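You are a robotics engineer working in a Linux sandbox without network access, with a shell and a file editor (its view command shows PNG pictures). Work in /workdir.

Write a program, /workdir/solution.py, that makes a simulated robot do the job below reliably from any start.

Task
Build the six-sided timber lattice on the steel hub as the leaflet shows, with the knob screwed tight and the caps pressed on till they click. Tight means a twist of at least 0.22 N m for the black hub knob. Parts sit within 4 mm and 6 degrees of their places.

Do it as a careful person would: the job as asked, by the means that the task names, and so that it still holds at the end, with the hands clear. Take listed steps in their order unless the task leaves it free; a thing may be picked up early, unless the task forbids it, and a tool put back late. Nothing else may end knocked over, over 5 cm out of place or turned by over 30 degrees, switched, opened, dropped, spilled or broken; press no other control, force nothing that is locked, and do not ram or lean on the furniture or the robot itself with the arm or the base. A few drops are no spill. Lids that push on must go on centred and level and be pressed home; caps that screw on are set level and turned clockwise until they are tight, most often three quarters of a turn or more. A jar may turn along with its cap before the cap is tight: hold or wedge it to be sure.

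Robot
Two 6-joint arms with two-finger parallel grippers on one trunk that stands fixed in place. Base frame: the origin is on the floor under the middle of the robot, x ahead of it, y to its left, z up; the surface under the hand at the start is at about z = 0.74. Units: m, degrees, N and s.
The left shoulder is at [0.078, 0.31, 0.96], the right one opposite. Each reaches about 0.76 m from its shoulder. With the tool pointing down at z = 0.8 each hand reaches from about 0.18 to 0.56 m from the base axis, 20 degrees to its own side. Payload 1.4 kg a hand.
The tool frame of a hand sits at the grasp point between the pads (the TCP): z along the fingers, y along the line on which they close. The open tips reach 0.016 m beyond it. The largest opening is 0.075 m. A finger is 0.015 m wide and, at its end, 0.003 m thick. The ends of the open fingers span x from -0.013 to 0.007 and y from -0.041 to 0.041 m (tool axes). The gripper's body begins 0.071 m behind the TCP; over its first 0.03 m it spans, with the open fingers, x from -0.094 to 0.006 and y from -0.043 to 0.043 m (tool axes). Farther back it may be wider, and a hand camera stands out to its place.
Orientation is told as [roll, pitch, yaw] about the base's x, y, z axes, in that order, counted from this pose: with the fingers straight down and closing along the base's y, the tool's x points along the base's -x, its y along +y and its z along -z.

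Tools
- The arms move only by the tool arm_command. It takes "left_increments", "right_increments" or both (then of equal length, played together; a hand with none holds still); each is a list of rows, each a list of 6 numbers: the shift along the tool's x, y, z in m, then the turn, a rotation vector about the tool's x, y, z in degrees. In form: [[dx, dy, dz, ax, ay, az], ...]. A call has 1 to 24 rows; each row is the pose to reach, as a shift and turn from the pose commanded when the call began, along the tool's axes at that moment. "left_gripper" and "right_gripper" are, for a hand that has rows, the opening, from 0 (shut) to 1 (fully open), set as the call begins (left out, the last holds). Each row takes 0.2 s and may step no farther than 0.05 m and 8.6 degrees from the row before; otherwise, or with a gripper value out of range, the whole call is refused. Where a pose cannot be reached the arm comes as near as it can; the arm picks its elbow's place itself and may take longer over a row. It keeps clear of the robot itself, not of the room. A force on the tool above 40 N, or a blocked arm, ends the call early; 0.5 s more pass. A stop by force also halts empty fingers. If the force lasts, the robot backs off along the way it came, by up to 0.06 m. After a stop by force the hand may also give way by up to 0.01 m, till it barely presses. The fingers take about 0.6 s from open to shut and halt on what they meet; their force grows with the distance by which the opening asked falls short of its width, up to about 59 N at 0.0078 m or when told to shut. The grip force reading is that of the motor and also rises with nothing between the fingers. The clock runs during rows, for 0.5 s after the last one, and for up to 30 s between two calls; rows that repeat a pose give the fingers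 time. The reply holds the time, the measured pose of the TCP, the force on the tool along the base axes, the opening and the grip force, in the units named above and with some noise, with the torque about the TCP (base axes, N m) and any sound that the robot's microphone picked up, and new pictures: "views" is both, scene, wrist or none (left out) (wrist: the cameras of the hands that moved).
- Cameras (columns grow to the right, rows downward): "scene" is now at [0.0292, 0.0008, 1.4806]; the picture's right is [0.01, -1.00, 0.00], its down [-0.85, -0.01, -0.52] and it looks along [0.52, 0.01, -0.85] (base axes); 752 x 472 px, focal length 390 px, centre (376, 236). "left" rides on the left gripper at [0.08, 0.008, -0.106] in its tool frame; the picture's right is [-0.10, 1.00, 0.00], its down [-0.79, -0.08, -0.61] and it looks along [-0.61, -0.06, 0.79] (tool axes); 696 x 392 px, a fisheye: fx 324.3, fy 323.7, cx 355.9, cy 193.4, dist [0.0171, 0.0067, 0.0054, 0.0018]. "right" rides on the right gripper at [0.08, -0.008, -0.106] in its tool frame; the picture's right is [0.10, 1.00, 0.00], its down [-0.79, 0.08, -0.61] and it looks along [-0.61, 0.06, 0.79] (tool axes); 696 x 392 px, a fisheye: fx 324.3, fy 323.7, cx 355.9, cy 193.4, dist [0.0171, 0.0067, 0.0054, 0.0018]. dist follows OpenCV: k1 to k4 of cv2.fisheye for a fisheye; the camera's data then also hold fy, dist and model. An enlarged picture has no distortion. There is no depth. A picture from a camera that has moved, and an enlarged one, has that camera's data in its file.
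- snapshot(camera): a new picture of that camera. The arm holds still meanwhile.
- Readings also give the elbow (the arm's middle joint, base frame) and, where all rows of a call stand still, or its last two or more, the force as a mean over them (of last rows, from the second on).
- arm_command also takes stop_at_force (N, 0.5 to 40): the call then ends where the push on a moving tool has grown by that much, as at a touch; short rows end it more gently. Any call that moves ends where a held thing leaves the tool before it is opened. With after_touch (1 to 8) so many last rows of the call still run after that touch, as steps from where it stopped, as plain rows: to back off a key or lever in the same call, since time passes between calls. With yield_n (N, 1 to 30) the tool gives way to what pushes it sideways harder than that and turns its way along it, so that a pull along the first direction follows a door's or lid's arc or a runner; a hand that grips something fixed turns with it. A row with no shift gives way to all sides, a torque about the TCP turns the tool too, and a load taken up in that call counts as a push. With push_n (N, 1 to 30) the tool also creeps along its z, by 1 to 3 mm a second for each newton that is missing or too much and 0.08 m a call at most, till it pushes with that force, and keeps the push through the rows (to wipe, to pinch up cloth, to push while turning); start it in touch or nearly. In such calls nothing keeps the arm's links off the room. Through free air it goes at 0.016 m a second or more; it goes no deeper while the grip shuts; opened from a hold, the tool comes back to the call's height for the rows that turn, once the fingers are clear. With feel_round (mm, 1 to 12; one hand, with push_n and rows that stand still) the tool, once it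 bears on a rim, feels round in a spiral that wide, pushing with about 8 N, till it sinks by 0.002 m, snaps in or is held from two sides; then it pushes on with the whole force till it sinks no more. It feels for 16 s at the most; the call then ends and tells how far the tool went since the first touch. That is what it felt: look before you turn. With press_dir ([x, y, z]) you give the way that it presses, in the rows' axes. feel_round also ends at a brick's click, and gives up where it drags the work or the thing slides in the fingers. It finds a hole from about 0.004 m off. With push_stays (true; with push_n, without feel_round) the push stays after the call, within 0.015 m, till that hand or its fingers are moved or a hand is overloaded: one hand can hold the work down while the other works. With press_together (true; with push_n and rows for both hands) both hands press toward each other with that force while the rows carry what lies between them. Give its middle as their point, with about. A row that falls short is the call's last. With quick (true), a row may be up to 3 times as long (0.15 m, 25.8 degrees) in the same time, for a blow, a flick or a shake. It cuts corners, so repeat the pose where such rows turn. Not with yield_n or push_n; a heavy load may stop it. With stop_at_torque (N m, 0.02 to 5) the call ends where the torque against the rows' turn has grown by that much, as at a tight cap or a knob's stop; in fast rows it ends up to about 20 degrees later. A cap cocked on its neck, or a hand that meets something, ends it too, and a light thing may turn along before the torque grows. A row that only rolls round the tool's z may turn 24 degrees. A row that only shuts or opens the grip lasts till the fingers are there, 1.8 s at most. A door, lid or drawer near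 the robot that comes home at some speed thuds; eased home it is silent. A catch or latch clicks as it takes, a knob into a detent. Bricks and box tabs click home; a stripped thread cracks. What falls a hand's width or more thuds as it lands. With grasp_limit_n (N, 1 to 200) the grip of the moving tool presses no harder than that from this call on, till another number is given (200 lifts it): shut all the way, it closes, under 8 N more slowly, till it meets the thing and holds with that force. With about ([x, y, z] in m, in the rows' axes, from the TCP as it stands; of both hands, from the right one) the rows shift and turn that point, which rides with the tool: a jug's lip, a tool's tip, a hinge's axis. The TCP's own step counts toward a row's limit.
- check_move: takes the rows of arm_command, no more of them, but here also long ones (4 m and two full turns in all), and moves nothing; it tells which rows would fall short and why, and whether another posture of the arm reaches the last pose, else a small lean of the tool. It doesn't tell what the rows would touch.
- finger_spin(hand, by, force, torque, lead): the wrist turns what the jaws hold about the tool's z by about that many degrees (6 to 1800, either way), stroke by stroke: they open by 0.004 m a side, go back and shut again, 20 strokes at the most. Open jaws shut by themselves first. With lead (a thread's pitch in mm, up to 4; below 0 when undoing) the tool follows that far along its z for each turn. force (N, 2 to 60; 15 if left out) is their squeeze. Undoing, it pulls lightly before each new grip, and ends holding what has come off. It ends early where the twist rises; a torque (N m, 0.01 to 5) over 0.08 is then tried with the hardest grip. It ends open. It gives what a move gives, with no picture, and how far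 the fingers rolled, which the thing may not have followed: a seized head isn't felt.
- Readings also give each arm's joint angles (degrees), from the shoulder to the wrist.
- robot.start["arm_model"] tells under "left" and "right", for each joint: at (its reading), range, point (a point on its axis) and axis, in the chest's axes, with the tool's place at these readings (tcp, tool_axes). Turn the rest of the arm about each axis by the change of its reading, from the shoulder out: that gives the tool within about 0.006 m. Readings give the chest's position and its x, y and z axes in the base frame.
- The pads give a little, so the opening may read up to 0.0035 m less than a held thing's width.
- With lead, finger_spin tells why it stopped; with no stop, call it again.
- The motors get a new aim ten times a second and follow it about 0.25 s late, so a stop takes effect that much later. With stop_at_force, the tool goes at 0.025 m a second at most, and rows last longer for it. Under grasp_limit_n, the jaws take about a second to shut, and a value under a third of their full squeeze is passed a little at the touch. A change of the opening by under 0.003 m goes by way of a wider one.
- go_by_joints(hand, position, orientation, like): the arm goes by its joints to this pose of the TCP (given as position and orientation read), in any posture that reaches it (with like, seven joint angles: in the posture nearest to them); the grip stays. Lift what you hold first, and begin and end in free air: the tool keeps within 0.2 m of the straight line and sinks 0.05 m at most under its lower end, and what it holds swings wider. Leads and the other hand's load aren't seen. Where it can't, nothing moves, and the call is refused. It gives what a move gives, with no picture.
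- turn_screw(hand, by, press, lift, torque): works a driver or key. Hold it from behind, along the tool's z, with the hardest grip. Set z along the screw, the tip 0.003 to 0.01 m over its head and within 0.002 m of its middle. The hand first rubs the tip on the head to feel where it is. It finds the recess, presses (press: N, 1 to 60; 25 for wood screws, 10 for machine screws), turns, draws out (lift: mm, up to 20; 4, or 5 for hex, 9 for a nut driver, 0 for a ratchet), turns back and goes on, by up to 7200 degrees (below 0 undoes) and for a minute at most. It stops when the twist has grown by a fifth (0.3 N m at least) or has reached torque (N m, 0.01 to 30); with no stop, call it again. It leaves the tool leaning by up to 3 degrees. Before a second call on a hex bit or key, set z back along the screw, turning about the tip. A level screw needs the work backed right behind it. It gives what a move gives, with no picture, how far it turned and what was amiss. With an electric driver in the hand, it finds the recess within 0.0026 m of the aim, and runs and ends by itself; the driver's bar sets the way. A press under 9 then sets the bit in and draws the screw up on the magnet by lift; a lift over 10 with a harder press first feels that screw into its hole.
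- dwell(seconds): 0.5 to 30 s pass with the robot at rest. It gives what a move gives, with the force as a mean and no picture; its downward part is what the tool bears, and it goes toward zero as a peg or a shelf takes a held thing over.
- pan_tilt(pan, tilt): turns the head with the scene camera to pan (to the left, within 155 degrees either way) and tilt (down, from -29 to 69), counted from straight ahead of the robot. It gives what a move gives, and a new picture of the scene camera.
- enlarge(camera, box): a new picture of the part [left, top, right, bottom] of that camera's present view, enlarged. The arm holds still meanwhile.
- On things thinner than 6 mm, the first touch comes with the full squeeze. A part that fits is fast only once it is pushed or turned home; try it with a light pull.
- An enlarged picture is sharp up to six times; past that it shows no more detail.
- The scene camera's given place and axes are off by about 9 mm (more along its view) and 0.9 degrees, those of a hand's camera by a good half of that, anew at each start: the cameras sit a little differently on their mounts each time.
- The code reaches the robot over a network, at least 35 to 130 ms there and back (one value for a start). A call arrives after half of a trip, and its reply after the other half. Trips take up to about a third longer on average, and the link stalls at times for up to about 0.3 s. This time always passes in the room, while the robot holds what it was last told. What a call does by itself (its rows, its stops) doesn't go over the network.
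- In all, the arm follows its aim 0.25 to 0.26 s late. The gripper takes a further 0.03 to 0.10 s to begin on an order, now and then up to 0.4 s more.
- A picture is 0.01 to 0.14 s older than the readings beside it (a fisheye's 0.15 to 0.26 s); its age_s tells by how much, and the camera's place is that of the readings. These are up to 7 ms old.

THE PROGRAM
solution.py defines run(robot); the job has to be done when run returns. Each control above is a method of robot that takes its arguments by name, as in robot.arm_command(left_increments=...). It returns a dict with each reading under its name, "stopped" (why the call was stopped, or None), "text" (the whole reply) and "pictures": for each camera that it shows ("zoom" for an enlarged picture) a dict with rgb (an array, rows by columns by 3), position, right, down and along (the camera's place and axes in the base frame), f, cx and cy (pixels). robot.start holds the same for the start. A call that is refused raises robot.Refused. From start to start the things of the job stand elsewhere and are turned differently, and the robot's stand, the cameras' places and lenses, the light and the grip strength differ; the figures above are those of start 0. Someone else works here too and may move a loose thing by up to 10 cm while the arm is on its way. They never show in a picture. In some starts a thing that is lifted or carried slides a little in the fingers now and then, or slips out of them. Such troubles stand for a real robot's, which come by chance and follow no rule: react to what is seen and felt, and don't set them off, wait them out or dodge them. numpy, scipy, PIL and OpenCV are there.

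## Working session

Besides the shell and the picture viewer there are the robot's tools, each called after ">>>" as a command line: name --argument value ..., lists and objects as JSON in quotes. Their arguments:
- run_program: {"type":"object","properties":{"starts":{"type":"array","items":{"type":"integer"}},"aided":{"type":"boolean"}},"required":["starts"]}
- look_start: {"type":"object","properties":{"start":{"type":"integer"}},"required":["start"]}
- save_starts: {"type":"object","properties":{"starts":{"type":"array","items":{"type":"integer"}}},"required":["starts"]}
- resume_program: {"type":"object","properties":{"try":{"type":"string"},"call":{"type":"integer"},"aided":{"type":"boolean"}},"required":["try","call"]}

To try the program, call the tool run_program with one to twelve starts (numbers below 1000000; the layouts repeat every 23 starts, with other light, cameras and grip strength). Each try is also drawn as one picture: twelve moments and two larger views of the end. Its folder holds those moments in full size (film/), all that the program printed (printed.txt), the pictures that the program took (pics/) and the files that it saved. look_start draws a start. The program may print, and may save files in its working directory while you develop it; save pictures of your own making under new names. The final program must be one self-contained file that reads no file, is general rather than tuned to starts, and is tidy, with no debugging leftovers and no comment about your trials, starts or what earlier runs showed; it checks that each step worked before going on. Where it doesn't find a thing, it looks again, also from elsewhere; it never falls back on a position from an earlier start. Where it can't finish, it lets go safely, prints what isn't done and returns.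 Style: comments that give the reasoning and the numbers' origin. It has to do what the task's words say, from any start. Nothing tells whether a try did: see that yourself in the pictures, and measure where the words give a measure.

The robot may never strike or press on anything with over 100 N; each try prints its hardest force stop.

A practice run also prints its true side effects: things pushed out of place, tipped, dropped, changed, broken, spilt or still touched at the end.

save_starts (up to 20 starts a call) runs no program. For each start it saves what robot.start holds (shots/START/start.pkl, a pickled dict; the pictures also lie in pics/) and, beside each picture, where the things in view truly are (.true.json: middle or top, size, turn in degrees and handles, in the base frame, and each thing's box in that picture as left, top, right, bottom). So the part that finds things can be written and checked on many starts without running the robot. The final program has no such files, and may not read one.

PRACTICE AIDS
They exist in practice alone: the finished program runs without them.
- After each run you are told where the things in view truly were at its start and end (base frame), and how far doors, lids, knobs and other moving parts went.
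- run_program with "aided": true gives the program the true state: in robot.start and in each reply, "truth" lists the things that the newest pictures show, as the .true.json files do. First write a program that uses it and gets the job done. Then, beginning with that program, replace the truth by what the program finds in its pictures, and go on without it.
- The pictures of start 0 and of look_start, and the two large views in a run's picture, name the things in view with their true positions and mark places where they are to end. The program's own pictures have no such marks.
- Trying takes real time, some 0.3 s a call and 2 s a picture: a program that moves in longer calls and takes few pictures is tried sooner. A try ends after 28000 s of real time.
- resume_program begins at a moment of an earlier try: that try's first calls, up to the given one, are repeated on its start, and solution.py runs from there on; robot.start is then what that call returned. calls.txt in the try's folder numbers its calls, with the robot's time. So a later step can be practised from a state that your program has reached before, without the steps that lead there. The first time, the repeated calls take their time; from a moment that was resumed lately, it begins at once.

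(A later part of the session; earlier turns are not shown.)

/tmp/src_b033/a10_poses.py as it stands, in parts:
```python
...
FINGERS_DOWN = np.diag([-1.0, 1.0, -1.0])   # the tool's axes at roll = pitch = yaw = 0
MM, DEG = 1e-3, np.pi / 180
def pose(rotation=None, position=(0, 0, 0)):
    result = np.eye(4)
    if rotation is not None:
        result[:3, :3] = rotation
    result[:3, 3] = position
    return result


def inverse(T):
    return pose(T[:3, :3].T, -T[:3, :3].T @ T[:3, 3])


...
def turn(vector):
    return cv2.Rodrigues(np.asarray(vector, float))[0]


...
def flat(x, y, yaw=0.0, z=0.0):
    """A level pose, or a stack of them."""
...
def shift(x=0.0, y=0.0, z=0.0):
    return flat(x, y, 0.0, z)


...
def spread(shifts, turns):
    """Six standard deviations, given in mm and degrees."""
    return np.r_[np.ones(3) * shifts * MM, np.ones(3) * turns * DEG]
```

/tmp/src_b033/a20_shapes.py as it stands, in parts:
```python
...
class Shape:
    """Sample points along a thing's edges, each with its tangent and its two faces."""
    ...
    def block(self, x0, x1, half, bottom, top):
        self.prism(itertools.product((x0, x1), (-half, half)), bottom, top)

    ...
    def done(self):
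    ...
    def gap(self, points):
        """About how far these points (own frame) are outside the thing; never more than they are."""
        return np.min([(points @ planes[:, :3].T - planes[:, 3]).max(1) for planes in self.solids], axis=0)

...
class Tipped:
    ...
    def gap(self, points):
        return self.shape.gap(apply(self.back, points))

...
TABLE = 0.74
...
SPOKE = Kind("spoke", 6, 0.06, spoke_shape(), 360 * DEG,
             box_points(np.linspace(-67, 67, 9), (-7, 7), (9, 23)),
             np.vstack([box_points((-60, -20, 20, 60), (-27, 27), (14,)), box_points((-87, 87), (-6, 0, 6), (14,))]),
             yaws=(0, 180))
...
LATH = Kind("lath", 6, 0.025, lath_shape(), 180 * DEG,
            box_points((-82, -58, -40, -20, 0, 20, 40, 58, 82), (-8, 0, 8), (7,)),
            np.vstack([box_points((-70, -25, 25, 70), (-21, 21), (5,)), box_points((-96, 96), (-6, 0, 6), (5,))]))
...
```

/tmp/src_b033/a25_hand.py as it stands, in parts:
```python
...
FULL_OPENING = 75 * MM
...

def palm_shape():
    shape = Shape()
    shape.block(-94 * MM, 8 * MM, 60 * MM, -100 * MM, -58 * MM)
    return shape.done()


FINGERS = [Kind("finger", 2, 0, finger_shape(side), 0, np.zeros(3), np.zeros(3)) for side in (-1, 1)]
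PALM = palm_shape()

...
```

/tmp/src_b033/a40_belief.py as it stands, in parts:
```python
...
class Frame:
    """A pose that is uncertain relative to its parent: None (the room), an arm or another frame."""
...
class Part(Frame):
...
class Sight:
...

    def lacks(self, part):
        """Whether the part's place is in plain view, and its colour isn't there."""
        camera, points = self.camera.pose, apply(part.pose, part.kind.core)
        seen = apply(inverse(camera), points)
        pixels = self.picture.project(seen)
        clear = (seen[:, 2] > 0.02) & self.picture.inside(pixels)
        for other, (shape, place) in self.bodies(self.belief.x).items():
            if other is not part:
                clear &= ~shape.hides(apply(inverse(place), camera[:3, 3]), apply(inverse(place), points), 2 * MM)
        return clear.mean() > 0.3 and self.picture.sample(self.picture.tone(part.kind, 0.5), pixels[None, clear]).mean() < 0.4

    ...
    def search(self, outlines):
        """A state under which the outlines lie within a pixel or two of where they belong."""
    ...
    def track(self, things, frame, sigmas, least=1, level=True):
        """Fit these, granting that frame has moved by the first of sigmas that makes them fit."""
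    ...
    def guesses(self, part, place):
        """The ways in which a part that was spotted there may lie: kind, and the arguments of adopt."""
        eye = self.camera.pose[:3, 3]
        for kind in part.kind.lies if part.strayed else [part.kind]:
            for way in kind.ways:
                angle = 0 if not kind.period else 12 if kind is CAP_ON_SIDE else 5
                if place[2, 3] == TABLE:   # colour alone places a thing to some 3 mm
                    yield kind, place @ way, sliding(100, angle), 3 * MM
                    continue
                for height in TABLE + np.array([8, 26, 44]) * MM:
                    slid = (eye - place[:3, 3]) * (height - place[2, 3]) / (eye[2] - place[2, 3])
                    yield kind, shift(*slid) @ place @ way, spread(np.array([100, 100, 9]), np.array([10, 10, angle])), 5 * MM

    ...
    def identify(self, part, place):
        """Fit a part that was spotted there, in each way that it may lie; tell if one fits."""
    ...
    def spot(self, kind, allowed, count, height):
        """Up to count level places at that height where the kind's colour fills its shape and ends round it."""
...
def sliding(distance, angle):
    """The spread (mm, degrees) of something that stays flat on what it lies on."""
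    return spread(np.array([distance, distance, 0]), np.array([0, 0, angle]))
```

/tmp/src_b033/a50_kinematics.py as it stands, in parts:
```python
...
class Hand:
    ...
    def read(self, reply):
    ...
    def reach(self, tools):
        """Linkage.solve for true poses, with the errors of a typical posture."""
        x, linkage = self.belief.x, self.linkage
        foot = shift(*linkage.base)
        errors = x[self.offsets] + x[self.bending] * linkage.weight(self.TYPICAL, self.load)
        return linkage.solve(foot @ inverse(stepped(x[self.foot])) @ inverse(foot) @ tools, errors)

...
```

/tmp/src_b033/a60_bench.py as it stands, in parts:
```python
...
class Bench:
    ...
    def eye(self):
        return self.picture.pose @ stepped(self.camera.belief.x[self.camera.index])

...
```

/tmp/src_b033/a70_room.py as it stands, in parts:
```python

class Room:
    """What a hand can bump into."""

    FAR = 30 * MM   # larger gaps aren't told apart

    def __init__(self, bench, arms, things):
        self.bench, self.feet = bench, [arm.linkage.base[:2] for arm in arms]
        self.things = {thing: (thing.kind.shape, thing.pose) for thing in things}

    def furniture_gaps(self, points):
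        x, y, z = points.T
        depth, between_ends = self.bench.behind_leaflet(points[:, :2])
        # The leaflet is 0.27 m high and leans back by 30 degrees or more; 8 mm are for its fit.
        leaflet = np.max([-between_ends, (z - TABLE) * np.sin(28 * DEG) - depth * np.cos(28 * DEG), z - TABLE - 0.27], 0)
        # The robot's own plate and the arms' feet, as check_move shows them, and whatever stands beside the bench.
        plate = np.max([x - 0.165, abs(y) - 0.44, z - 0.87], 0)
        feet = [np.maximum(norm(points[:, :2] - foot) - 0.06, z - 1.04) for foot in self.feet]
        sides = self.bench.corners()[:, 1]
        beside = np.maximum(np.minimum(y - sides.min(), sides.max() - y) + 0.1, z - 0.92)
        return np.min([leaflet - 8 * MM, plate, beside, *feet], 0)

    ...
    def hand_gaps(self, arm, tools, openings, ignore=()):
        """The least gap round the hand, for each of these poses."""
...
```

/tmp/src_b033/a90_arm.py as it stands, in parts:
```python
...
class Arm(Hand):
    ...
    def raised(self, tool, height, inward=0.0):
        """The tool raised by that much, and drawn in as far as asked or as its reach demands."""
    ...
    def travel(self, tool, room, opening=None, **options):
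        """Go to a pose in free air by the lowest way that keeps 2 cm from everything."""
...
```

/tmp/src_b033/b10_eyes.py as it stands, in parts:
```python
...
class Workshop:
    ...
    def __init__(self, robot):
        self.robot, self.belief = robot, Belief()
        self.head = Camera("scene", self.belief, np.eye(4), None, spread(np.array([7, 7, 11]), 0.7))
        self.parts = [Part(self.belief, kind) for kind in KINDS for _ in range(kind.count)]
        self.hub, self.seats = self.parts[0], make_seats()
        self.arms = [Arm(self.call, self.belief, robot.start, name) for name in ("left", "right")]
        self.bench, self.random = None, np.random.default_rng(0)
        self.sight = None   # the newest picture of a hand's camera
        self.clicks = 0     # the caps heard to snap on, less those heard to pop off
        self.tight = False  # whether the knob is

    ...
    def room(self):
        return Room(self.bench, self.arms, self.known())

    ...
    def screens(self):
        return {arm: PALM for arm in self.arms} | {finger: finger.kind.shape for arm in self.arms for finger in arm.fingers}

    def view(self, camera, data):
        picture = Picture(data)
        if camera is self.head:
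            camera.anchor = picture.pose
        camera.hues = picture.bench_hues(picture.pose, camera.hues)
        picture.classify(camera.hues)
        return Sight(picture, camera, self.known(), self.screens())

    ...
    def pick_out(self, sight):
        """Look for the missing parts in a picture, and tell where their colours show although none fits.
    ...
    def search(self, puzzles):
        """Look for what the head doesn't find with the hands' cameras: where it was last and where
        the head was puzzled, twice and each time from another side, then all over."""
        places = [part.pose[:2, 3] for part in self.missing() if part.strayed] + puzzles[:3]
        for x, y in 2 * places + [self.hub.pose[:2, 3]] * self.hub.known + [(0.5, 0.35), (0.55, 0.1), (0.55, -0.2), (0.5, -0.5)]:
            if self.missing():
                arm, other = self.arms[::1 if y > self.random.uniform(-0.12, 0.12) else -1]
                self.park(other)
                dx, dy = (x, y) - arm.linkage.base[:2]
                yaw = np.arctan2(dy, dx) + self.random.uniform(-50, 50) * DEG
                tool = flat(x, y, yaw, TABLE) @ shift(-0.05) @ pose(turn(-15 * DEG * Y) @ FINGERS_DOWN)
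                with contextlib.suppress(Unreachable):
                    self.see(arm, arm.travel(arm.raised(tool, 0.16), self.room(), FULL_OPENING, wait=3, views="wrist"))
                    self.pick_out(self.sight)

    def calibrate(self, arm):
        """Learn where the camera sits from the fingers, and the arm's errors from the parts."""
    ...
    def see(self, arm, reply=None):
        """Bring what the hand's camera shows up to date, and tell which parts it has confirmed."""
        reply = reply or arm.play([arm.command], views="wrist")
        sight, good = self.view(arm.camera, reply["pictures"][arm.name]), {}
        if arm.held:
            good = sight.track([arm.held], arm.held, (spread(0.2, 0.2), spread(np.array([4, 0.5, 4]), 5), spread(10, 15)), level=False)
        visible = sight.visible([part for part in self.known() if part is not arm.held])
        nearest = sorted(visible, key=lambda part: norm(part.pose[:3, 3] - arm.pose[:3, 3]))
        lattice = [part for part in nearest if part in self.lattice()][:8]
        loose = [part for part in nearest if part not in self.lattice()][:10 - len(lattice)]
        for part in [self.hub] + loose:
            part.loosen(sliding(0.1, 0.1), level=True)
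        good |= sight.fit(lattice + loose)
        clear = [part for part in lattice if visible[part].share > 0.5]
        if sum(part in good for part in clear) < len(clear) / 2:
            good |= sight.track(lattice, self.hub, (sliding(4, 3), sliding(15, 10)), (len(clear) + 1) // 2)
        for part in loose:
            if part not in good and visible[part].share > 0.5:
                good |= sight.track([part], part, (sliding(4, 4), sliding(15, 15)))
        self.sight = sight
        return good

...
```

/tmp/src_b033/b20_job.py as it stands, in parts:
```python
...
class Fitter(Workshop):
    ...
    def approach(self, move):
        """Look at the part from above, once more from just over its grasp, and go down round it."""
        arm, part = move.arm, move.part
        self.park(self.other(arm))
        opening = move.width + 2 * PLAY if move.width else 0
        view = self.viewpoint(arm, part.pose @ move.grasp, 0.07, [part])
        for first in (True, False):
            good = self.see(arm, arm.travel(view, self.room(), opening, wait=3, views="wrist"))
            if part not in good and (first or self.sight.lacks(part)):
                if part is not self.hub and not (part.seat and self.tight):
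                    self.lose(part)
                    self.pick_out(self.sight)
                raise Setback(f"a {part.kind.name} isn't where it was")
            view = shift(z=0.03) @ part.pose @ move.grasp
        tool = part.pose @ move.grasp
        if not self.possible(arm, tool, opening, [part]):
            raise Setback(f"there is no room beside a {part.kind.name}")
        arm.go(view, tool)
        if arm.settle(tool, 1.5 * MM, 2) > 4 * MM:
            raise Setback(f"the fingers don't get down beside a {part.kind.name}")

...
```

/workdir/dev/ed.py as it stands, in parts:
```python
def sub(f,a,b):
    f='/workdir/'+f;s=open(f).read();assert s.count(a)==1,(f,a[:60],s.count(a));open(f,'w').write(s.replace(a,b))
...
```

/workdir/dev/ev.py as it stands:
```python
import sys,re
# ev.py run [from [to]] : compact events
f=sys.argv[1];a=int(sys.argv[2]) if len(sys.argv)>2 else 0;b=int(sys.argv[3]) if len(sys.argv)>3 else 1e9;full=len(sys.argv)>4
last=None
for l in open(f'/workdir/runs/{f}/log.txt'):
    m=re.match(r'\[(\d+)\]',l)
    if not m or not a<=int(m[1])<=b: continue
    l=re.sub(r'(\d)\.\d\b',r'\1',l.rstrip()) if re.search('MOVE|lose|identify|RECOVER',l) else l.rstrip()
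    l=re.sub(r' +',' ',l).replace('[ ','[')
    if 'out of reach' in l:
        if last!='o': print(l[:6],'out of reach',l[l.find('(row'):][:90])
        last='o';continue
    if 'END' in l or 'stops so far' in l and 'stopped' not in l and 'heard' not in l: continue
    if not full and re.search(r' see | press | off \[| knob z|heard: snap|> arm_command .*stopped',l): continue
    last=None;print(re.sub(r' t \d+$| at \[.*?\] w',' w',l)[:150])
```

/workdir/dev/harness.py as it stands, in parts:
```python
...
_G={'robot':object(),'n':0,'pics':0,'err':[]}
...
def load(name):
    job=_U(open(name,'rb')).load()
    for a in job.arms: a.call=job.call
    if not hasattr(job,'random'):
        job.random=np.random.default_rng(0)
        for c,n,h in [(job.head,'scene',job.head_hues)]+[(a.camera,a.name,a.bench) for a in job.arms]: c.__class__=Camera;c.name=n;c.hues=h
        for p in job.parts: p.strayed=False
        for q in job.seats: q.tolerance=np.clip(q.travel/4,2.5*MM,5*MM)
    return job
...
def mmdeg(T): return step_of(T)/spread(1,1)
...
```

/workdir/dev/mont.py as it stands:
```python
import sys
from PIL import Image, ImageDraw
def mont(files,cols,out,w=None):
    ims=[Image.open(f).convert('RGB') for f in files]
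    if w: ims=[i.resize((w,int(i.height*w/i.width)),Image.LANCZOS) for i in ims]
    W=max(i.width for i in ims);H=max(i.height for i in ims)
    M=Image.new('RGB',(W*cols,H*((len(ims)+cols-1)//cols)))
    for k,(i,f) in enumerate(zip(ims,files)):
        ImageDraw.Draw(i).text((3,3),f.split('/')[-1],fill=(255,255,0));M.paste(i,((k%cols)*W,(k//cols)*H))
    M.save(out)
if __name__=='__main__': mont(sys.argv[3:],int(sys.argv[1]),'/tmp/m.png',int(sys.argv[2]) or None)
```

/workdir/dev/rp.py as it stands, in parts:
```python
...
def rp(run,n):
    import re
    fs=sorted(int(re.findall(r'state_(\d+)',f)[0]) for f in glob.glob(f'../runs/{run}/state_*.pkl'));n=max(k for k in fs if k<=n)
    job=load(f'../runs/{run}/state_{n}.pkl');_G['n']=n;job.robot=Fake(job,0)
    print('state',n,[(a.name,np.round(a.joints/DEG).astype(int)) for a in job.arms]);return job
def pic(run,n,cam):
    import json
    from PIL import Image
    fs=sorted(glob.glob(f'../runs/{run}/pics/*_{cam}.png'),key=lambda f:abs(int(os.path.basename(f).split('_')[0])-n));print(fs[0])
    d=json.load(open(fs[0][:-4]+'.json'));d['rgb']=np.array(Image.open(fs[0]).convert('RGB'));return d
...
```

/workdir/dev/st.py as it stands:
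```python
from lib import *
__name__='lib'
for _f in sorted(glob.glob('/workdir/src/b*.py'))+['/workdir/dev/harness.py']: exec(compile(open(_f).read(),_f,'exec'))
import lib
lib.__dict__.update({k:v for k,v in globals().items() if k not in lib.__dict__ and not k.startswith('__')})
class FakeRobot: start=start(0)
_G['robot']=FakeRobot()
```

```bash
cd /workdir; python3 - <<'EOF'
import glob,re
from collections import Counter
C=Counter()
for f in sorted(glob.glob('runs/026_*/log.txt')+glob.glob('runs/033_*/log.txt')):
    L=open(f).read().split('\n')
    for i,l in enumerate(L):
        m=re.search(r'MOVE (\w+) (\w+)',l)
        if m:
            k=m.group(2)[0];sees=[x for x in L[i+1:i+6] if ' see ' in x][:2]
            if any('SETBACK' in x for x in L[i+1:i+6]) or len(sees)<2: continue
            ok=bool(re.search(r' %s\d'%k,sees[1].split('|')[0]));C[k,ok]+=1
            if not ok: print(f,l[:50],sees[1][:60])
print(C)
EOF
sed -n 195,283p src/a20_shapes.py
```

```text
runs/026_start30/log.txt [68] MOVE carry lath 12 right to [ 430.4 -228.1] f [73]   see  | arm [0.0 0.0 0.0] hub [0.0 0.0] 1.1s
runs/026_start30/log.txt [559] MOVE mount lath 13 right seat 5 from [ 698.7 [561]   see  | arm [0.0 0.0 0.0] hub [0.0 0.0] 0.4s
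runs/033_start47/log.txt [201] MOVE mount spoke 1 left seat 2 from [700.1 4 [204]   see  | arm [0.0 0.0 0.0] hub [0.0 0.0] 0.6s
runs/033_start47/log.txt [636] MOVE mount cap 14 left seat 3 from [219.6 34 [639]   see s78 l52 | arm [ 0.0  0.1 -0.1] hub [ 0.0 -0.1] 0
Counter({('l', True): 228, ('s', True): 172, ('c', True): 163, ('k', True): 61, ('h', True): 24, ('l', False): 2, ('s', False): 1, ('c', False): 1})
        shape.ring(x, 0, 5.8 * MM, LATH_HEIGHT, (0, 1), (0, 1), 0.6, 24)
        shape.ring(x, 0, 4.5 * MM, LATH_HEIGHT - 1.4 * MM, (-1, 0.9), (-1, 0.9), 1, 24)
    return shape.done()


def cap_shape():
    shape, radius, shoulder = Shape(), 9.5 * MM, 11.4 * MM
    shape.rod(0, 0, radius, 0, shoulder)
    shape.rod(0, 0, 8 * MM, shoulder, CAP_HEIGHT, count=0)
    shape.ring(0, 0, radius, 0, (1, 0), (0, -1), 0.8, 36)
    shape.ring(0, 0, radius, shoulder, (1, 0), (1, 0.45), 0.5, 36)
    shape.ring(0, 0, 8 * MM, CAP_HEIGHT, (1, 0.45), (0, 1), 1, 36)
    shape.toned = False
    shape.ring(0, 0, 4.5 * MM, 0, (0, -1), (0, -1), 1, 24)
    return shape.done()


def knob_shape():
    """A flange, a neck, and a grip with six lobes, one of them along x."""
    shape, radius, flange, under, shoulder = Shape(), 29 * MM, 5 * MM, 14 * MM, 22 * MM
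    shape.rod(0, 0, radius, 0, flange, count=1)
    shape.ring(0, 0, radius, 0, (1, 0), (0, -1), 1, 80)
    shape.ring(0, 0, radius, flange, (1, 0), (0, 1), 0.3, 80)
    angles = np.arange(66) * 2 * np.pi / 66
    lobes = apply(spin(angles), [X])[:, 0] * (20.4 + 1.45 * np.cos(6 * angles))[:, None] * MM
    shape.prism(lobes[::11, :2] * 0.99, under, KNOB_HEIGHT - MM)
    shape.toned = False
    for a, b in zip(lobes, np.roll(lobes, -1, 0)):
        out = unit(np.cross(b - a, UP))
        shape.line(a + under * UP, b + under * UP, out, -UP, 0.3)
        shape.line(a + shoulder * UP, b + shoulder * UP, out, unit(out + UP), 0.7)
    return shape.done()


class Kind:
    """What all parts of one kind share."""

    def __init__(self, name, count, mass, shape, period, core, hem, yaws=(0,)):
        self.name, self.count, self.mass, self.shape = name, count, mass, shape
        self.ways = [spin(yaw * DEG) for yaw in yaws]   # what its colour leaves open
        self.turns = spin(np.arange(0, 359.9 * DEG, period or 15 * DEG))
        self.period = period     # the turn after which it looks the same; 0 if it is round
        self.core = core * MM    # points well inside it
        self.hem = hem * MM      # points round it that it doesn't cover, seen from up to 45 degrees
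        # The ways in which it may lie after a fall count as kinds of their own.
        self.upright, self.lies, self.tipping = self, [self], np.eye(4)

    def resting(self, rotation):
        """The pose in which it touches a level plane, turned like that, with its middle over the origin."""
        x, y, _ = rotation @ self.core.mean(0)
        return pose(rotation, (-x, -y, -(np.vstack(self.shape.corners) @ rotation[2]).min()))

    def tipped(self, vector, period, yaws):
        place = self.resting(turn(vector * DEG))
        kind = Kind(self.name, 0, self.mass, Tipped(self.shape, place), period, apply(place, self.core) / MM, self.hem / MM, yaws)
        kind.upright, kind.tipping = self, place
        self.lies.append(kind)
        return kind


def box_points(xs, ys, zs):
    return np.transpose(grid(xs, ys, zs)).astype(float)


def circle_points(radius, z, count=12):
    angles = np.arange(count) * 2 * np.pi / count
    return np.c_[radius * np.cos(angles), radius * np.sin(angles), np.full(count, z)]


HUB = Kind("hub", 1, 0.65, hub_shape(), 60 * DEG,
           np.vstack([circle_points(46, 6, 24), circle_points(25, 10)]), circle_points(60, 5, 24),
           yaws=range(0, 60, 12))
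SPOKE = Kind("spoke", 6, 0.06, spoke_shape(), 360 * DEG,
             box_points(np.linspace(-67, 67, 9), (-7, 7), (9, 23)),
             np.vstack([box_points((-60, -20, 20, 60), (-27, 27), (14,)), box_points((-87, 87), (-6, 0, 6), (14,))]),
             yaws=(0, 180))
KNOB = Kind("knob", 1, 0.04, knob_shape(), 60 * DEG,
            np.vstack([circle_points(25, 3, 18), circle_points(12, 12, 6)]), circle_points(40, 8, 18),
            yaws=range(0, 60, 12))
LATH = Kind("lath", 6, 0.025, lath_shape(), 180 * DEG,
            box_points((-82, -58, -40, -20, 0, 20, 40, 58, 82), (-8, 0, 8), (7,)),
            np.vstack([box_points((-70, -25, 25, 70), (-21, 21), (5,)), box_points((-96, 96), (-6, 0, 6), (5,))]))
CAP = Kind("cap", 6, 0.003, cap_shape(), 0,
           np.vstack([circle_points(5, 4, 6), circle_points(5, 11, 6)]), circle_points(18, 7))
KINDS = HUB, SPOKE, KNOB, LATH, CAP
CAP_ON_SIDE, CAP_ON_TOP = CAP.tipped(90 * Y, 360 * DEG, range(0, 360, 30)), CAP.tipped(180 * Y, 0, (0,))
SPOKES_ON_SIDE = [SPOKE.tipped(angle * X, 360 * DEG, (0, 180)) for angle in (-90, 90)]
HOLES = {SPOKE: [SPOKE_HOLE * X], KNOB: [0 * X], LATH: [LATH_HOLE * X, -LATH_HOLE * X], CAP: [0 * X]}
```

```bash
cd /workdir/runs; python3 ../dev/mont.py 2 560 026_start30/s0073.jpg 026_start30/s0561.jpg 033_start47/s0204.jpg 033_start47/s0639.jpg; cd ..; python3 dev/ev.py 026_start30 68 80 1 | cut -c1-150;  python3 dev/ev.py 026_start30 559 568 1 | cut -c1-150; python3 dev/ev.py 033_start47 201 212 1 | cut -c1-150;  python3 dev/ev.py 033_start47 636 646 1 | cut -c1-150
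```

```text
[68] MOVE carry lath 12 right to [430 -228] from [353 -78 740] lean 0 tilt 0 w 24 cost 2 w
[72] see h74 l82 l79 k93 | arm [0.7 -1.5 -0.1] hub [-0.2 -0.1] 0.9s
[73] see | arm [0.0 0.0 0.0] hub [0.0 0.0] 1.1s
[73] lose lath 12 [353 -78 740]
[73] identify right lath False [361 -85 740]
[73] identify right lath True [375 -140 766] [376 -149 740 -1 1 102]
[73] SETBACK a lath isn't where it was
[73] RECOVER lath held False op 36 at [376 -149 740]
[80] ROUND step 2 missing [] hub [450.7 142.7 36.3] skews []
[80] MOVE carry lath 12 right to [435 -224] from [376 -149 740] lean 0 tilt 12 w 24 cost 3 w
[559] see l87 l95 s63 k77 s67 s96 h74 l60 c82 c74 | arm [0.7 -0.6 -0.5] hub [-0.8 0.4] 1.2s
[559] after off [-0.3 -0.7 0.1 0.0 0.1 0.2] F [-0.4 0.7 -0.8] op 37.0
[559] MOVE mount lath 13 right seat 5 from [698 -136 740] lean 0 tilt 36 w 24 cost 3 w
[560] see l90 | arm [-0.4 -0.6 -0.2] hub [0.0 -0.0] 0.2s
[561] see | arm [0.0 0.0 0.0] hub [0.0 0.0] 0.4s
[567] see L90 s60 s95 k82 l95 s84 s95 s89 l82 c65 | arm [-0.2 -0.3 -0.0] hub [0.6 0.1] held [0.3 -0.4 0.0 -0.4 0.1 -0.6] 1.1s
[201] see s95 s85 s84 l83 l86 l93 l86 l78 | arm [-0.0 -0.0 -0.4] hub [-0.5 -0.0] 1.0s
[201] after off [-0.5 0.3 0.1 0.1 0.1 0.3] F [-5.2 6.4 -0.7] op 35.1
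[201] MOVE mount spoke 1 left seat 2 from [700 407 740] lean 0 tilt 36 w 22 cost 3 w
[203] see s78 | arm [-1.1 -1.1 -1.2] hub [-0.1 -0.0] 0.2s
[204] see | arm [0.0 0.0 0.0] hub [0.0 0.0] 0.6s
[211] see S88 s83 h66 s96 s93 s89 s63 l86 l87 l88 | arm [-1.2 -0.1 0.5] hub [0.6 -0.0] held [-0.7 0.0 -1.2 0.0 -0.2 -0.2] 1.4s
[636] see c83 l72 c93 s95 l98 | arm [-0.1 0.0 -0.1] hub [0.3 -0.1] 0.7s
[636] after off [-1.0 0.2 -0.1 0.0 -0.2 0.0] F [-2.0 2.3 -1.0] op 31.4
[636] MOVE mount cap 14 left seat 3 from [219 349 740] lean 0 tilt 22 w 19 cost 5 w
[638] see c67 l79 l52 s77 s91 c52 | arm [0.1 0.2 0.2] hub [-0.4 0.1] 0.9s
[639] see s78 l52 | arm [0.0 0.1 -0.1] hub [0.0 -0.1] 0.8s
[643] see C76 l86 s58 l80 k76 s84 c81 l76 s88 | arm [0.6 -0.3 0.3] hub [-0.4 0.3] held [0.0 -0.2 0.3 0.2 0.0 0.0] 1.4s
[645] see C71 l60 c81 s95 c82 | arm [0.2 -0.4 -0.0] hub [-0.1 0.1] held [0.1 -0.0 0.1 -0.1 -0.3 -0.0] 1.0s
[645] lined off [-0.2 -0.5 10.9 -0.2 -0.3 0.1] F [-0.8 0.0 -0.5] op 17.7
```

View /tmp/m.png

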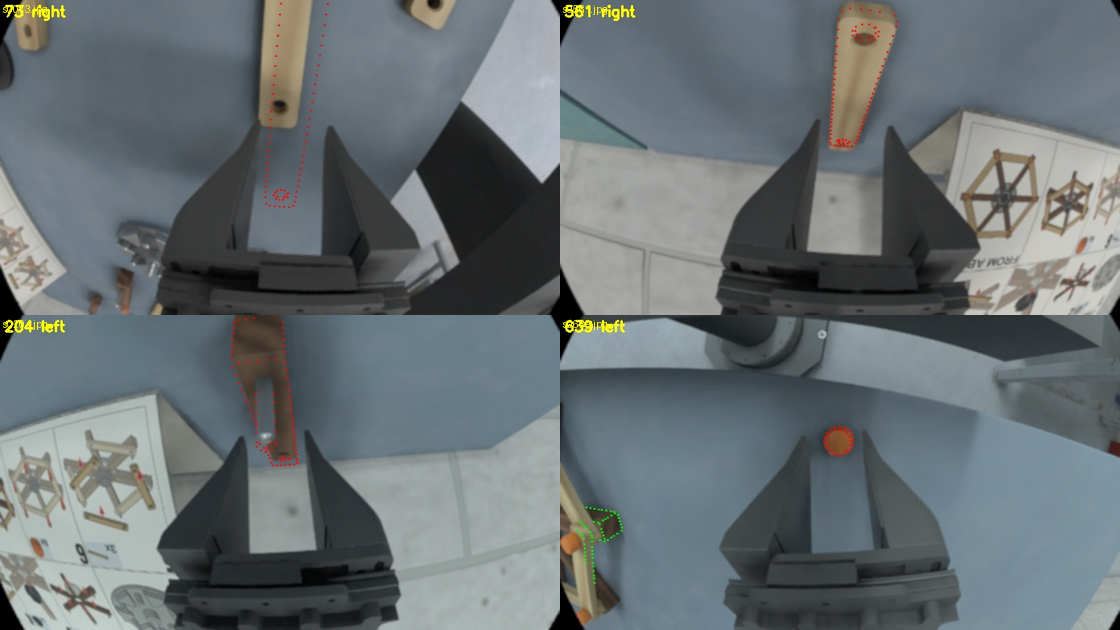

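```bash
cd /workdir; cat > /tmp/e3.py <<'EOF'
from ed import *
f='src/a40_belief.py'
sub(f,'''    def lacks(self, part):
        """Whether the part's place is in plain view, and its colour isn't there."""''','''    def lacks(self, part, least=0.4):
        """Whether the part's place is in plain view, and less than that share of it has the part's colour."""''')
sub(f,'''pixels[None, clear]).mean() < 0.4''','''pixels[None, clear]).mean() < least''')
sub(f,'''                if place[2, 3] == TABLE:   # colour alone places a thing to some 3 mm
                    yield kind, place @ way, sliding(100, angle), 3 * MM
                    continue
''','''                if place[2, 3] == TABLE:   # colour alone places a thing to some 3 mm, unless one end of it is hidden
                    for blur in (3 * MM, 15 * MM)[:1 + (part.strayed and part.kind.upright in (SPOKE, LATH))]:
                        yield kind, place @ way, sliding(100, angle), blur
                    continue
''')
sub('src/b20_job.py','''            if part not in good and (first or self.sight.lacks(part)):
''','''            # From so near, a fit may fail on a part that is in its place; then its colour has to fill that place.
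            if part not in good and (first or self.sight.lacks(part, 0.8)):
''')
f='src/a70_room.py'
sub(f,'''        # The robot's own plate and the arms' feet, as check_move shows them, and whatever stands beside the bench.
        plate = np.max([x - 0.165, abs(y) - 0.44, z - 0.87], 0)
''','''        # The robot keeps off its own plate by its readings, up to 15 mm from the truth, so that gap counts a third.
        plate = PLATE.gap(points) / 3
        # The arms' feet, and whatever stands beside the bench.
''')
sub(f,'''class Room:
''','''PLATE = block_shape(-0.2, 0.165, 0.44, 0.8, 0.87)   # on which the arms stand, as check_move shows it


class Room:
''')
f='src/a25_hand.py'
sub(f,'''def palm_shape():
    shape = Shape()
    shape.block(-94 * MM, 8 * MM, 60 * MM, -100 * MM, -58 * MM)
    return shape.done()
''','''def block_shape(*bounds):
    shape = Shape()
    shape.block(*bounds)
    return shape.done()
''')
sub(f,'PALM = palm_shape()','PALM = block_shape(-94 * MM, 8 * MM, 60 * MM, -100 * MM, -58 * MM)')
EOF
sed -n 75,135p src/a20_shapes.py; head -5 src/a70_room.py
```

```text
        half = np.arccos(np.clip(self.rods[:, 3] / distance, 0, 1))
        angle = np.tile(np.arctan2(toward[:, 1], toward[:, 0]), 2) + np.r_[half, -half]
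        side = np.c_[np.cos(angle), np.sin(angle), 0 * angle]
        rods = np.tile(self.rods, (2, 1))
        return (np.vstack([point, rods[:, :3] + side * rods[:, 3:4]]),
                np.vstack([tangent, 0 * side + UP]), np.vstack([outward, side * rods[:, 5:]]),
                np.r_[weight[:, 0], rods[:, 4]], np.r_[facing, np.tile(distance > 0.02, 2)])

    def gap(self, points):
        """About how far these points (own frame) are outside the thing; never more than they are."""
        return np.min([(points @ planes[:, :3].T - planes[:, 3]).max(1) for planes in self.solids], axis=0)

    def hides(self, eye, points, grow):
        """Which of these points (own frame) lie behind the thing, grown by that much."""
        hidden = np.zeros(len(points), bool)
        near = np.flatnonzero(norm(np.cross(unit(points - eye), self.middle - eye)) < self.radius + grow)
        sight = eye - points[near]
        # The first 4 mm don't count: they lie in the point's own countersink or seat.
        first = 4 * MM / norm(sight)
        for planes in self.solids if len(near) else ():
            rate = sight @ planes[:, :3].T
            room = planes[:, 3] + grow - points[near] @ planes[:, :3].T
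            limit = room / np.where(np.abs(rate) < 1e-12, 1e-12, rate)
            enter = np.where(rate <= -1e-12, limit, -np.inf).max(1)
            leave = np.where(rate > -1e-12, limit, np.inf).min(1)
            hidden[near] |= np.minimum(leave, 1) > np.maximum(enter, first)
        return hidden


class Tipped:
    """A shape, told in the frame that is level when the thing lies on another side."""

    def __init__(self, shape, place):
        self.shape, self.place, self.back = shape, place, inverse(place)
        self.fine, self.radius = shape.fine, shape.radius
        self.corners = [apply(place, corners) for corners in shape.corners]
        self.points, self.middle = apply(place, shape.points), apply(place, shape.middle)

    def edges(self, eye):
        point, tangent, outward, weight, facing = self.shape.edges(apply(self.back, eye))
        return apply(self.place, point), tangent @ self.back[:3, :3], outward @ self.back[:3, :3], weight, facing

    def gap(self, points):
        return self.shape.gap(apply(self.back, points))

    def hides(self, eye, points, grow):
        return self.shape.hides(apply(self.back, eye), apply(self.back, points), grow)


# ----------------------------------------------------------------------------
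# The parts. Sizes are measured from enlarged pictures of them; a part's frame
# lies in the middle of its underside, with x along it.
# ----------------------------------------------------------------------------

TABLE = 0.74
PIN_RADIUS = 4 * MM                                   # pegs, stud and pins alike
HUB_RADIUS, PEG_CIRCLE, PEG_TOP, STUD_TOP = 50 * MM, 37 * MM, 23.4 * MM, 40.3 * MM
SPOKE_HEIGHT, SPOKE_HOLE, SPOKE_PIN, PIN_TOP = 27.5 * MM, -56 * MM, 52 * MM, 59.2 * MM
LATH_HEIGHT, LATH_HOLE, LATH_END, LATH_SIDE = 10.6 * MM, 72.5 * MM, 86.4 * MM, 12 * MM
CAP_HEIGHT, CAP_SEAT = 14.8 * MM, 51 * MM             # the latter: a cap's rim over the bench
KNOB_HEIGHT = 24 * MM

class Room:
    """What a hand can bump into."""

    FAR = 30 * MM   # larger gaps aren't told apart
```

```bash
cd /workdir; sed -i 's/0.165, 0.44, 0.8, 0.87)   # on which/0.165, 0.44, 0.6, 0.87)   # on which/' /tmp/e3.py; cat >> /tmp/e3.py <<'EOF'
f='src/b10_eyes.py'
sub(f,'''        self.parts = [Part(''','''        self.plate = Frame(self.belief, np.eye(4))
        self.parts = [Part(''')
sub(f,'''        return {arm: PALM for arm in self.arms} | {finger: finger.kind.shape for arm in self.arms for finger in arm.fingers}
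''','''        fingers = {finger: finger.kind.shape for arm in self.arms for finger in arm.fingers}
        return {self.plate: PLATE} | {arm: PALM for arm in self.arms} | fingers
''')
cut(f,'''                yaw = np.arctan2(dy, dx) + self.random''','''                    self.pick_out(self.sight)

    def calibrate''','''                # Far places can only be seen with the hand pointing outward, near ones only with it turned in.
                yaws = np.arctan2(dy, dx) + self.random.uniform(-1, 1, 12) * np.linspace(50, 180, 12) * DEG
                tools = flat(x, y, yaws, TABLE) @ shift(-0.05) @ pose(turn(-15 * DEG * Y) @ FINGERS_DOWN)
                tools = np.array([arm.raised(tool, 0.16) for tool in tools])
                fit = (arm.reach(tools)[1] > 3 * DEG) & (self.room().hand_gaps(arm, tools, FULL_OPENING) > 5 * MM)
                with contextlib.suppress(Unreachable):
                    self.see(arm, arm.travel(tools[fit.argmax()], self.room(), FULL_OPENING, wait=3, views="wrist"))
''')
sub(f,'''            good = sight.track([arm.held], arm.held, (spread(0.2, 0.2), spread(np.array([4, 0.5, 4]), 5), spread(10, 15)), level=False)
''','''            slips = spread(0.2, 0.2), spread(np.array([4, 0.5, 4]), 5), spread(10, 15), spread(np.array([40, 1, 3]), 4)
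            good = sight.track([arm.held], arm.held, slips, level=False)
''')
sub('dev/harness.py','''    if not hasattr(job,'random'):''','''    if not hasattr(job,'plate'): job.plate=Frame(job.belief,np.eye(4));job.clicks=0
    if not hasattr(job,'random'):''')
EOF
PYTHONPATH=$PYTHONPATH:dev python3 /tmp/e3.py; ls runs/033_start49/pics | grep -E "^0?5[2-8].*png" | tr '\n' ' '; ls runs/033_start49/pics | wc -l; ls runs/033_start49/pics | tail -3
```

```text
054_left.png 055_left.png 521_right.png 523_right.png 529_right.png 535_right.png 538_scene.png 539_zoom.png 540_left.png 541_left.png 545_left.png 547_left.png 551_left.png 556_left.png 559_right.png 560_right.png 565_right.png 567_right.png 572_right.png 577_right.png 580_left.png 581_left.png 586_left.png 452
799_scene.png
800_zoom.json
800_zoom.png
```

```bash
cd /workdir; ls runs/033_start49/pics | grep -E "^(5[89]|6[0-6]).*png" | tr '\n' ' '; sed -n 553,587p runs/033_start49/calls.txt | awk '{printf "%s:%s ",$1,substr($4,1,3)}'
```

```text
580_left.png 581_left.png 586_left.png 591_left.png 597_scene.png 598_zoom.png 599_left.png 604_scene.png 605_zoom.png 606_zoom.png 608_left.png 609_zoom.png 610_zoom.png 611_left.png 612_left.png 616_right.png 617_right.png 619_scene.png 620_zoom.png 621_zoom.png 622_left.png 623_zoom.png 624_zoom.png 627_right.png 628_zoom.png 629_zoom.png 632_left.png 633_left.png 637_right.png 638_right.png 641_scene.png 642_zoom.png 643_zoom.png 644_left.png 645_left.png 646_left.png 650_left.png 655_left.png 656_left.png 661_left.png 663_left.png 553:enl 554:arm 555:arm 556:arm 557:arm 558:arm 559:arm 560:arm 561:arm 562:pan 563:enl 564:enl 565:arm 566:enl 567:enl 568:arm 569:arm 570:arm 571:enl 572:enl 573:arm 574:arm 575:arm 576:arm 577:arm 578:arm 579:arm 580:arm 581:arm 582:arm 583:pan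 584:enl 585:enl 586:arm 587:arm 
```

```bash
cd /workdir/dev; cat > t_b.py <<'EOF'
exec(open('rp.py').read())
import time
R='033_start49'
job=rp(R,560);lath=job.parts[13]
for w,z in ((604,606),(619,621),(641,643)):
  for plate in (1,0):
    job=rp(R,560);lath=job.parts[13]
    if not plate: job.plate.anchor=shift(-1)
    wide=job.view(job.head,pic(R,w,'scene'));pl=wide.spot(LATH,job.bench.in_view,2,TABLE);print([mmdeg(p) for p in pl])
    close=job.view(job.head,pic(R,z,'zoom'));_G['j']=1;t=time.time();print(plate,close.identify(lath,pl[0]),mmdeg(lath.pose),time.time()-t);_G['j']=0
job=rp(R,530);A=job.arms[0];print(mmdeg(A.held.local));s=job.view(A.camera,pic(R,586,'left'));_G['j']=1
print(s.track([A.held],A.held,(spread(np.array([40,1,3]),4),),level=False),mmdeg(A.held.local))
EOF
OMP_NUM_THREADS=1 python3 t_b.py 2>&1 | grep -v -E "^\.\./|^state" | cut -c1-150
```

```text
[array([228.6, 317.9, 740.0,   0.0,   0.0,  47.5])]
   judge lath 145 q [14.0 71.0] detail 0.10 share 0.60 scale 2.0
   judge lath 130 q [88.0 98.0] detail 0.78 share 0.55 scale 2.1
[560]   identify scene lath True [228.6 317.9 740.0] [210.6 299.1 740.0   0.0   0.0  46.9]
1 True [210.6 299.1 740.0   0.0   0.0  46.9] 0.38506150245666504
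[array([226.5, 316.0, 740.0,   0.0,   0.0,  47.6])]
   judge lath 245 q [10.0 55.0] detail 0.12 share 1.00 scale 2.0
   judge lath 244 q [33.0 63.0] detail 0.40 share 1.00 scale 2.1
[560]   identify scene lath False [226.5 316.0 740.0]
0 False [ 266.7  359.1  740.0   -0.0   -0.0 -134.1] 0.38608384132385254
[array([228.6, 317.9, 740.0,   0.0,   0.0,  47.5])]
   judge lath 146 q [13.0 71.0] detail 0.10 share 0.60 scale 2.0
   judge lath 132 q [88.0 99.0] detail 0.80 share 0.55 scale 2.1
[560]   identify scene lath True [228.6 317.9 740.0] [210.7 299.1 740.0   0.0   0.0  46.9]
1 True [210.7 299.1 740.0   0.0   0.0  46.9] 0.3660125732421875
[array([226.7, 316.0, 740.0,   0.0,   0.0,  47.6])]
   judge lath 245 q [ 6.0 56.0] detail 0.06 share 1.00 scale 2.0
   judge lath 243 q [35.0 64.0] detail 0.42 share 1.00 scale 2.1
[560]   identify scene lath False [226.7 316.0 740.0]
0 False [ 266.7  359.1  740.0   -0.0   -0.0 -134.1] 0.38746213912963867
[array([228.6, 317.9, 740.0,   0.0,   0.0,  47.5])]
   judge lath 146 q [14.0 71.0] detail 0.11 share 0.60 scale 2.0
   judge lath 131 q [89.0 99.0] detail 0.81 share 0.55 scale 2.1
[560]   identify scene lath True [228.6 317.9 740.0] [210.7 299.1 740.0   0.0   0.0  46.9]
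1 True [210.7 299.1 740.0   0.0   0.0  46.9] 0.40596556663513184
[array([226.6, 316.0, 740.0,   0.0,   0.0,  47.6])]
   judge lath 244 q [ 9.0 55.0] detail 0.11 share 1.00 scale 2.0
   judge lath 242 q [34.0 63.0] detail 0.40 share 1.00 scale 2.1
[560]   identify scene lath False [226.6 316.0 740.0]
0 False [ 266.7  359.1  740.0   -0.0   -0.0 -134.1] 0.46674132347106934
[ -2.1   0.0  19.2 179.0   0.1  19.2]
   judge lath 82 q [ 8.0 64.0] detail 0.07 share 0.36 scale 2.2
{} [ -2.1   0.0  19.2 179.0   0.1  19.2]
```

```bash
cd /workdir/dev; cat > t_b.py <<'EOF'
exec(open('rp.py').read())
R='033_start49'
for d in (-80,80,65,55,45,35,100,115,-65,-55,-45,-35,-100,-115):
  out=[]
  for sg in (spread(10,15),spread(np.array([40,1,3]),4)):
    job=rp(R,530);A=job.arms[0];l0=A.held.local;A.held.anchor=A.held.anchor@shift(d*MM);s=job.view(A.camera,pic(R,586,'left'))
    out.append((bool(s.track([A.held],A.held,(sg,),level=False)),mmdeg(inverse(l0)@A.held.local)[:1]))
  print(d,out)
EOF
OMP_NUM_THREADS=1 python3 t_b.py 2>&1 | grep -v -E "^\.\./|^state" | cut -c1-150
```

```text
-80 [(False, array([-80.0])), (False, array([-80.0]))]
80 [(True, array([82.6])), (True, array([82.8]))]
65 [(True, array([81.8])), (False, array([65.0]))]
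55 [(False, array([55.0])), (False, array([55.0]))]
45 [(False, array([45.0])), (False, array([45.0]))]
35 [(False, array([35.0])), (False, array([35.0]))]
100 [(True, array([82.9])), (True, array([82.8]))]
115 [(True, array([83.0])), (True, array([82.8]))]
-65 [(False, array([-65.0])), (False, array([-65.0]))]
-55 [(False, array([-55.0])), (False, array([-55.0]))]
-45 [(False, array([-45.0])), (False, array([-45.0]))]
-35 [(False, array([-35.0])), (False, array([-35.0]))]
-100 [(False, array([-100.0])), (False, array([-100.0]))]
-115 [(False, array([-115.0])), (False, array([-115.0]))]
```

```bash
cd /workdir; PYTHONPATH=$PYTHONPATH:dev python3 - <<'EOF'
from ed import *
sub('src/b10_eyes.py','''            slips = spread(0.2, 0.2), spread(np.array([4, 0.5, 4]), 5), spread(10, 15), spread(np.array([40, 1, 3]), 4)
''','''            slips = spread(0.2, 0.2), spread(np.array([4, 0.5, 4]), 5), spread(10, 15)
''')
EOF
grep -H -A1 "SETBACK.*left the tool" runs/02[2-6]*/log.txt runs/033*/log.txt | grep -v "^--" | sed 's/the commanded.*//; s/SETBACK the \w* arm was stopped: stopped in//' | cut -c1-150
```

```text
runs/022_start10/log.txt:[115]  row 1 (left hand): the held thing left the tool; 
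runs/022_start10/log.txt-[115] RECOVER spoke held True op 0.2 at [487.6 310.5 768.6]
runs/022_start11/log.txt:[80]  row 1 (left hand): the held thing left the tool; 
runs/022_start11/log.txt-[80] RECOVER spoke held True op 0.0 at [433.9 221.4 771.0]
runs/022_start11/log.txt:[130]  row 16 (left hand): the held thing left the tool; 
runs/022_start11/log.txt-[130] RECOVER spoke held True op 0.0 at [347.1 267.7 788.2]
runs/022_start2/log.txt:[814]  row 12 (right hand): the held thing left the tool; 
runs/022_start2/log.txt-[814] RECOVER cap held True op 0.0 at [ 274.8 -214.3  847.9]
runs/022_start5/log.txt:[317]  row 15 (left hand): the held thing left the tool; 
runs/022_start5/log.txt-[317] RECOVER knob held False op 56.0 at [369.6  82.0 773.4]
runs/026_start25/log.txt:[235]  row 17 (left hand): the held thing left the tool; 
runs/026_start25/log.txt-[235] RECOVER spoke held True op 0.0 at [430.8  31.5 843.0]
runs/026_start32/log.txt:[378]  row 2 (right hand): the held thing left the tool; 
runs/026_start32/log.txt-[378] RECOVER knob held True op 0.1 at [ 498.6 -645.4  765.4]
runs/033_start57/log.txt:[138]  row 1 (left hand): the held thing left the tool; 
runs/033_start57/log.txt-[138] RECOVER spoke held True op 0.1 at [439.7 220.6 770.4]
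runs/033_start57/log.txt:[231]  row 13 (left hand): the held thing left the tool; 
runs/033_start57/log.txt-[231] RECOVER spoke held True op 0.0 at [328.9 404.1 781.1]
```

```bash
cd /workdir/dev; cat t_plan.py | head -60
```

```text
from st import *
def first(s):
    fs=sorted(int(f.split('_')[-1][:-4]) for f in glob.glob(f'../runs/022_start{s}/state_*.pkl'));job=load(f'../runs/022_start{s}/state_{fs[0]}.pkl')
    c=job.bench.corners();c=c[np.argsort(c[:,0])];return job,c[:2].mean(0)
class Moved:
    def __init__(s,b,d): s.b,s.d=b,d
    def corners(s): return s.b.corners()+s.d
    def eye(s): return s.b.eye()
    def inside(s,p): return s.b.inside(p-s.d)
    def behind_leaflet(s,p): return s.b.behind_leaflet(p-s.d)
    in_view=Bench.in_view
def combo(i,k):
    job,f0=first(i);f1=first(k)[1];d=f1-f0
    for p in job.parts: p.put(shift(*d)@p.pose,None)
    job.bench=Moved(job.bench,d);return job
def play(job,tag,only_far=False,rng=np.random.default_rng(0)):
    t0=time.time();arms,parts,bench,seats,hub=job.arms,job.parts,job.bench,job.seats,job.hub
    site=job.site if job.site is not None else Planner(arms,bench,parts,seats).choose_site();log=[];t1=time.time();worst=0
    for n in range(70):
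        if all(q.part for q in seats): break
        t2=time.time();pl=Planner(arms,bench,parts,seats,site)
        if only_far and not any(map(pl.beyond,pl.loose)): log.append('near');break
        m=pl.next_move();worst=max(worst,time.time()-t2)
        if m is None:
            kind=[q for q in seats if not q.part][0].kind
            bad=[q for q in pl.loose if q.kind.upright is kind] if pl.hub_in_place() else [hub]
            q=bad[0];a=min(arms,key=lambda a:norm(a.linkage.base[:2]-q.pose[:2,3]));d=q.pose[:2,3]-a.linkage.base[:2]
            log.append('!!%s r%.2f a%d n%s'%(q.kind.name,norm(d),wrap(heading(q.pose)-np.arctan2(d[1],d[0]))/DEG,[len(pl.taking(a,q)[0]) for a in arms]));break
        tilt=np.arccos(np.clip(-m.grasp[2,2],-1,1))/DEG
        log.append('%s%s%s%d%s'%(m.part.kind.name[0],m.arm.name[0].upper(),dict(mount='',carry='>',rake='~',sweep='SW',drag='DR')[m.action],round(m.cost),'/%d'%round(tilt) if tilt>30 else ''))
        if m.action=='mount': m.seat.part,m.part.seat=m.part,m.seat;m.part.put(m.seat.local@m.turn,hub)
        elif m.action=='sweep':
            q=m.push[0];r=lambda T:min(norm(a.linkage.base[:2]-T[:2,3]) for a in arms)*1e3
            log[-1]+='(%s%d>%d)'%(q.kind.name[0],r(q.pose),r(m.push[3]));q.put(m.push[3]@flat(*rng.normal(size=3)*(.005,.005,.1)),None)
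        elif m.action=='drag': hub.put(shift(*(m.place-m.part.pose)[:2,3])@hub.pose,None);site=hub.pose
        else:
            T=m.place@m.turn
            if lean_of(T)>.2:
                U=T@m.part.kind.tipping;m.part.kind=m.part.kind.upright if lean_of(U)<.8 else CAP_ON_SIDE;T=flat(*T[:2,3],heading(T) if m.part.kind is not CAP_ON_SIDE else np.arctan2(U[1,2],U[0,2]),TABLE);log[-1]+='roll'
            m.part.put(T,None)
        if m.part is hub: site=hub.pose
        if os.environ.get('V'): print(log[-1],parts.index(m.part),m.part.pose[:2,3]*1e3,[(parts.index(p),p.kind.name,p.pose[:2,3]*1e3) for p in pl.loose if pl.beyond(p)],'%.1f'%(time.time()-t2),flush=True)
        if only_far and n>12: break
    print(tag,np.round(site[:2,3]*100).astype(int),len(log),'t%.0f+%.0f/%.0f'%(t1-t0,time.time()-t1,worst),*log,flush=True)
if sys.argv[1]=='far':
    for i in range(12):
        for k in range(12):
            job=combo(i,k);pl=Planner(job.arms,job.bench,job.parts,job.seats);far=[p for p in pl.loose if pl.beyond(p)]
            if far: print('%d,%d'%(i,k),' '.join('%s%d'%(p.kind.name[0],min(norm(a.linkage.base[:2]-p.pose[:2,3]) for a in job.arms)*1e3) for p in far),end=' | ')
        print()
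elif sys.argv[1]!='none':
    for a in sys.argv[2:]: play(combo(*map(int,a.split(','))),a,sys.argv[1]=='f')
```

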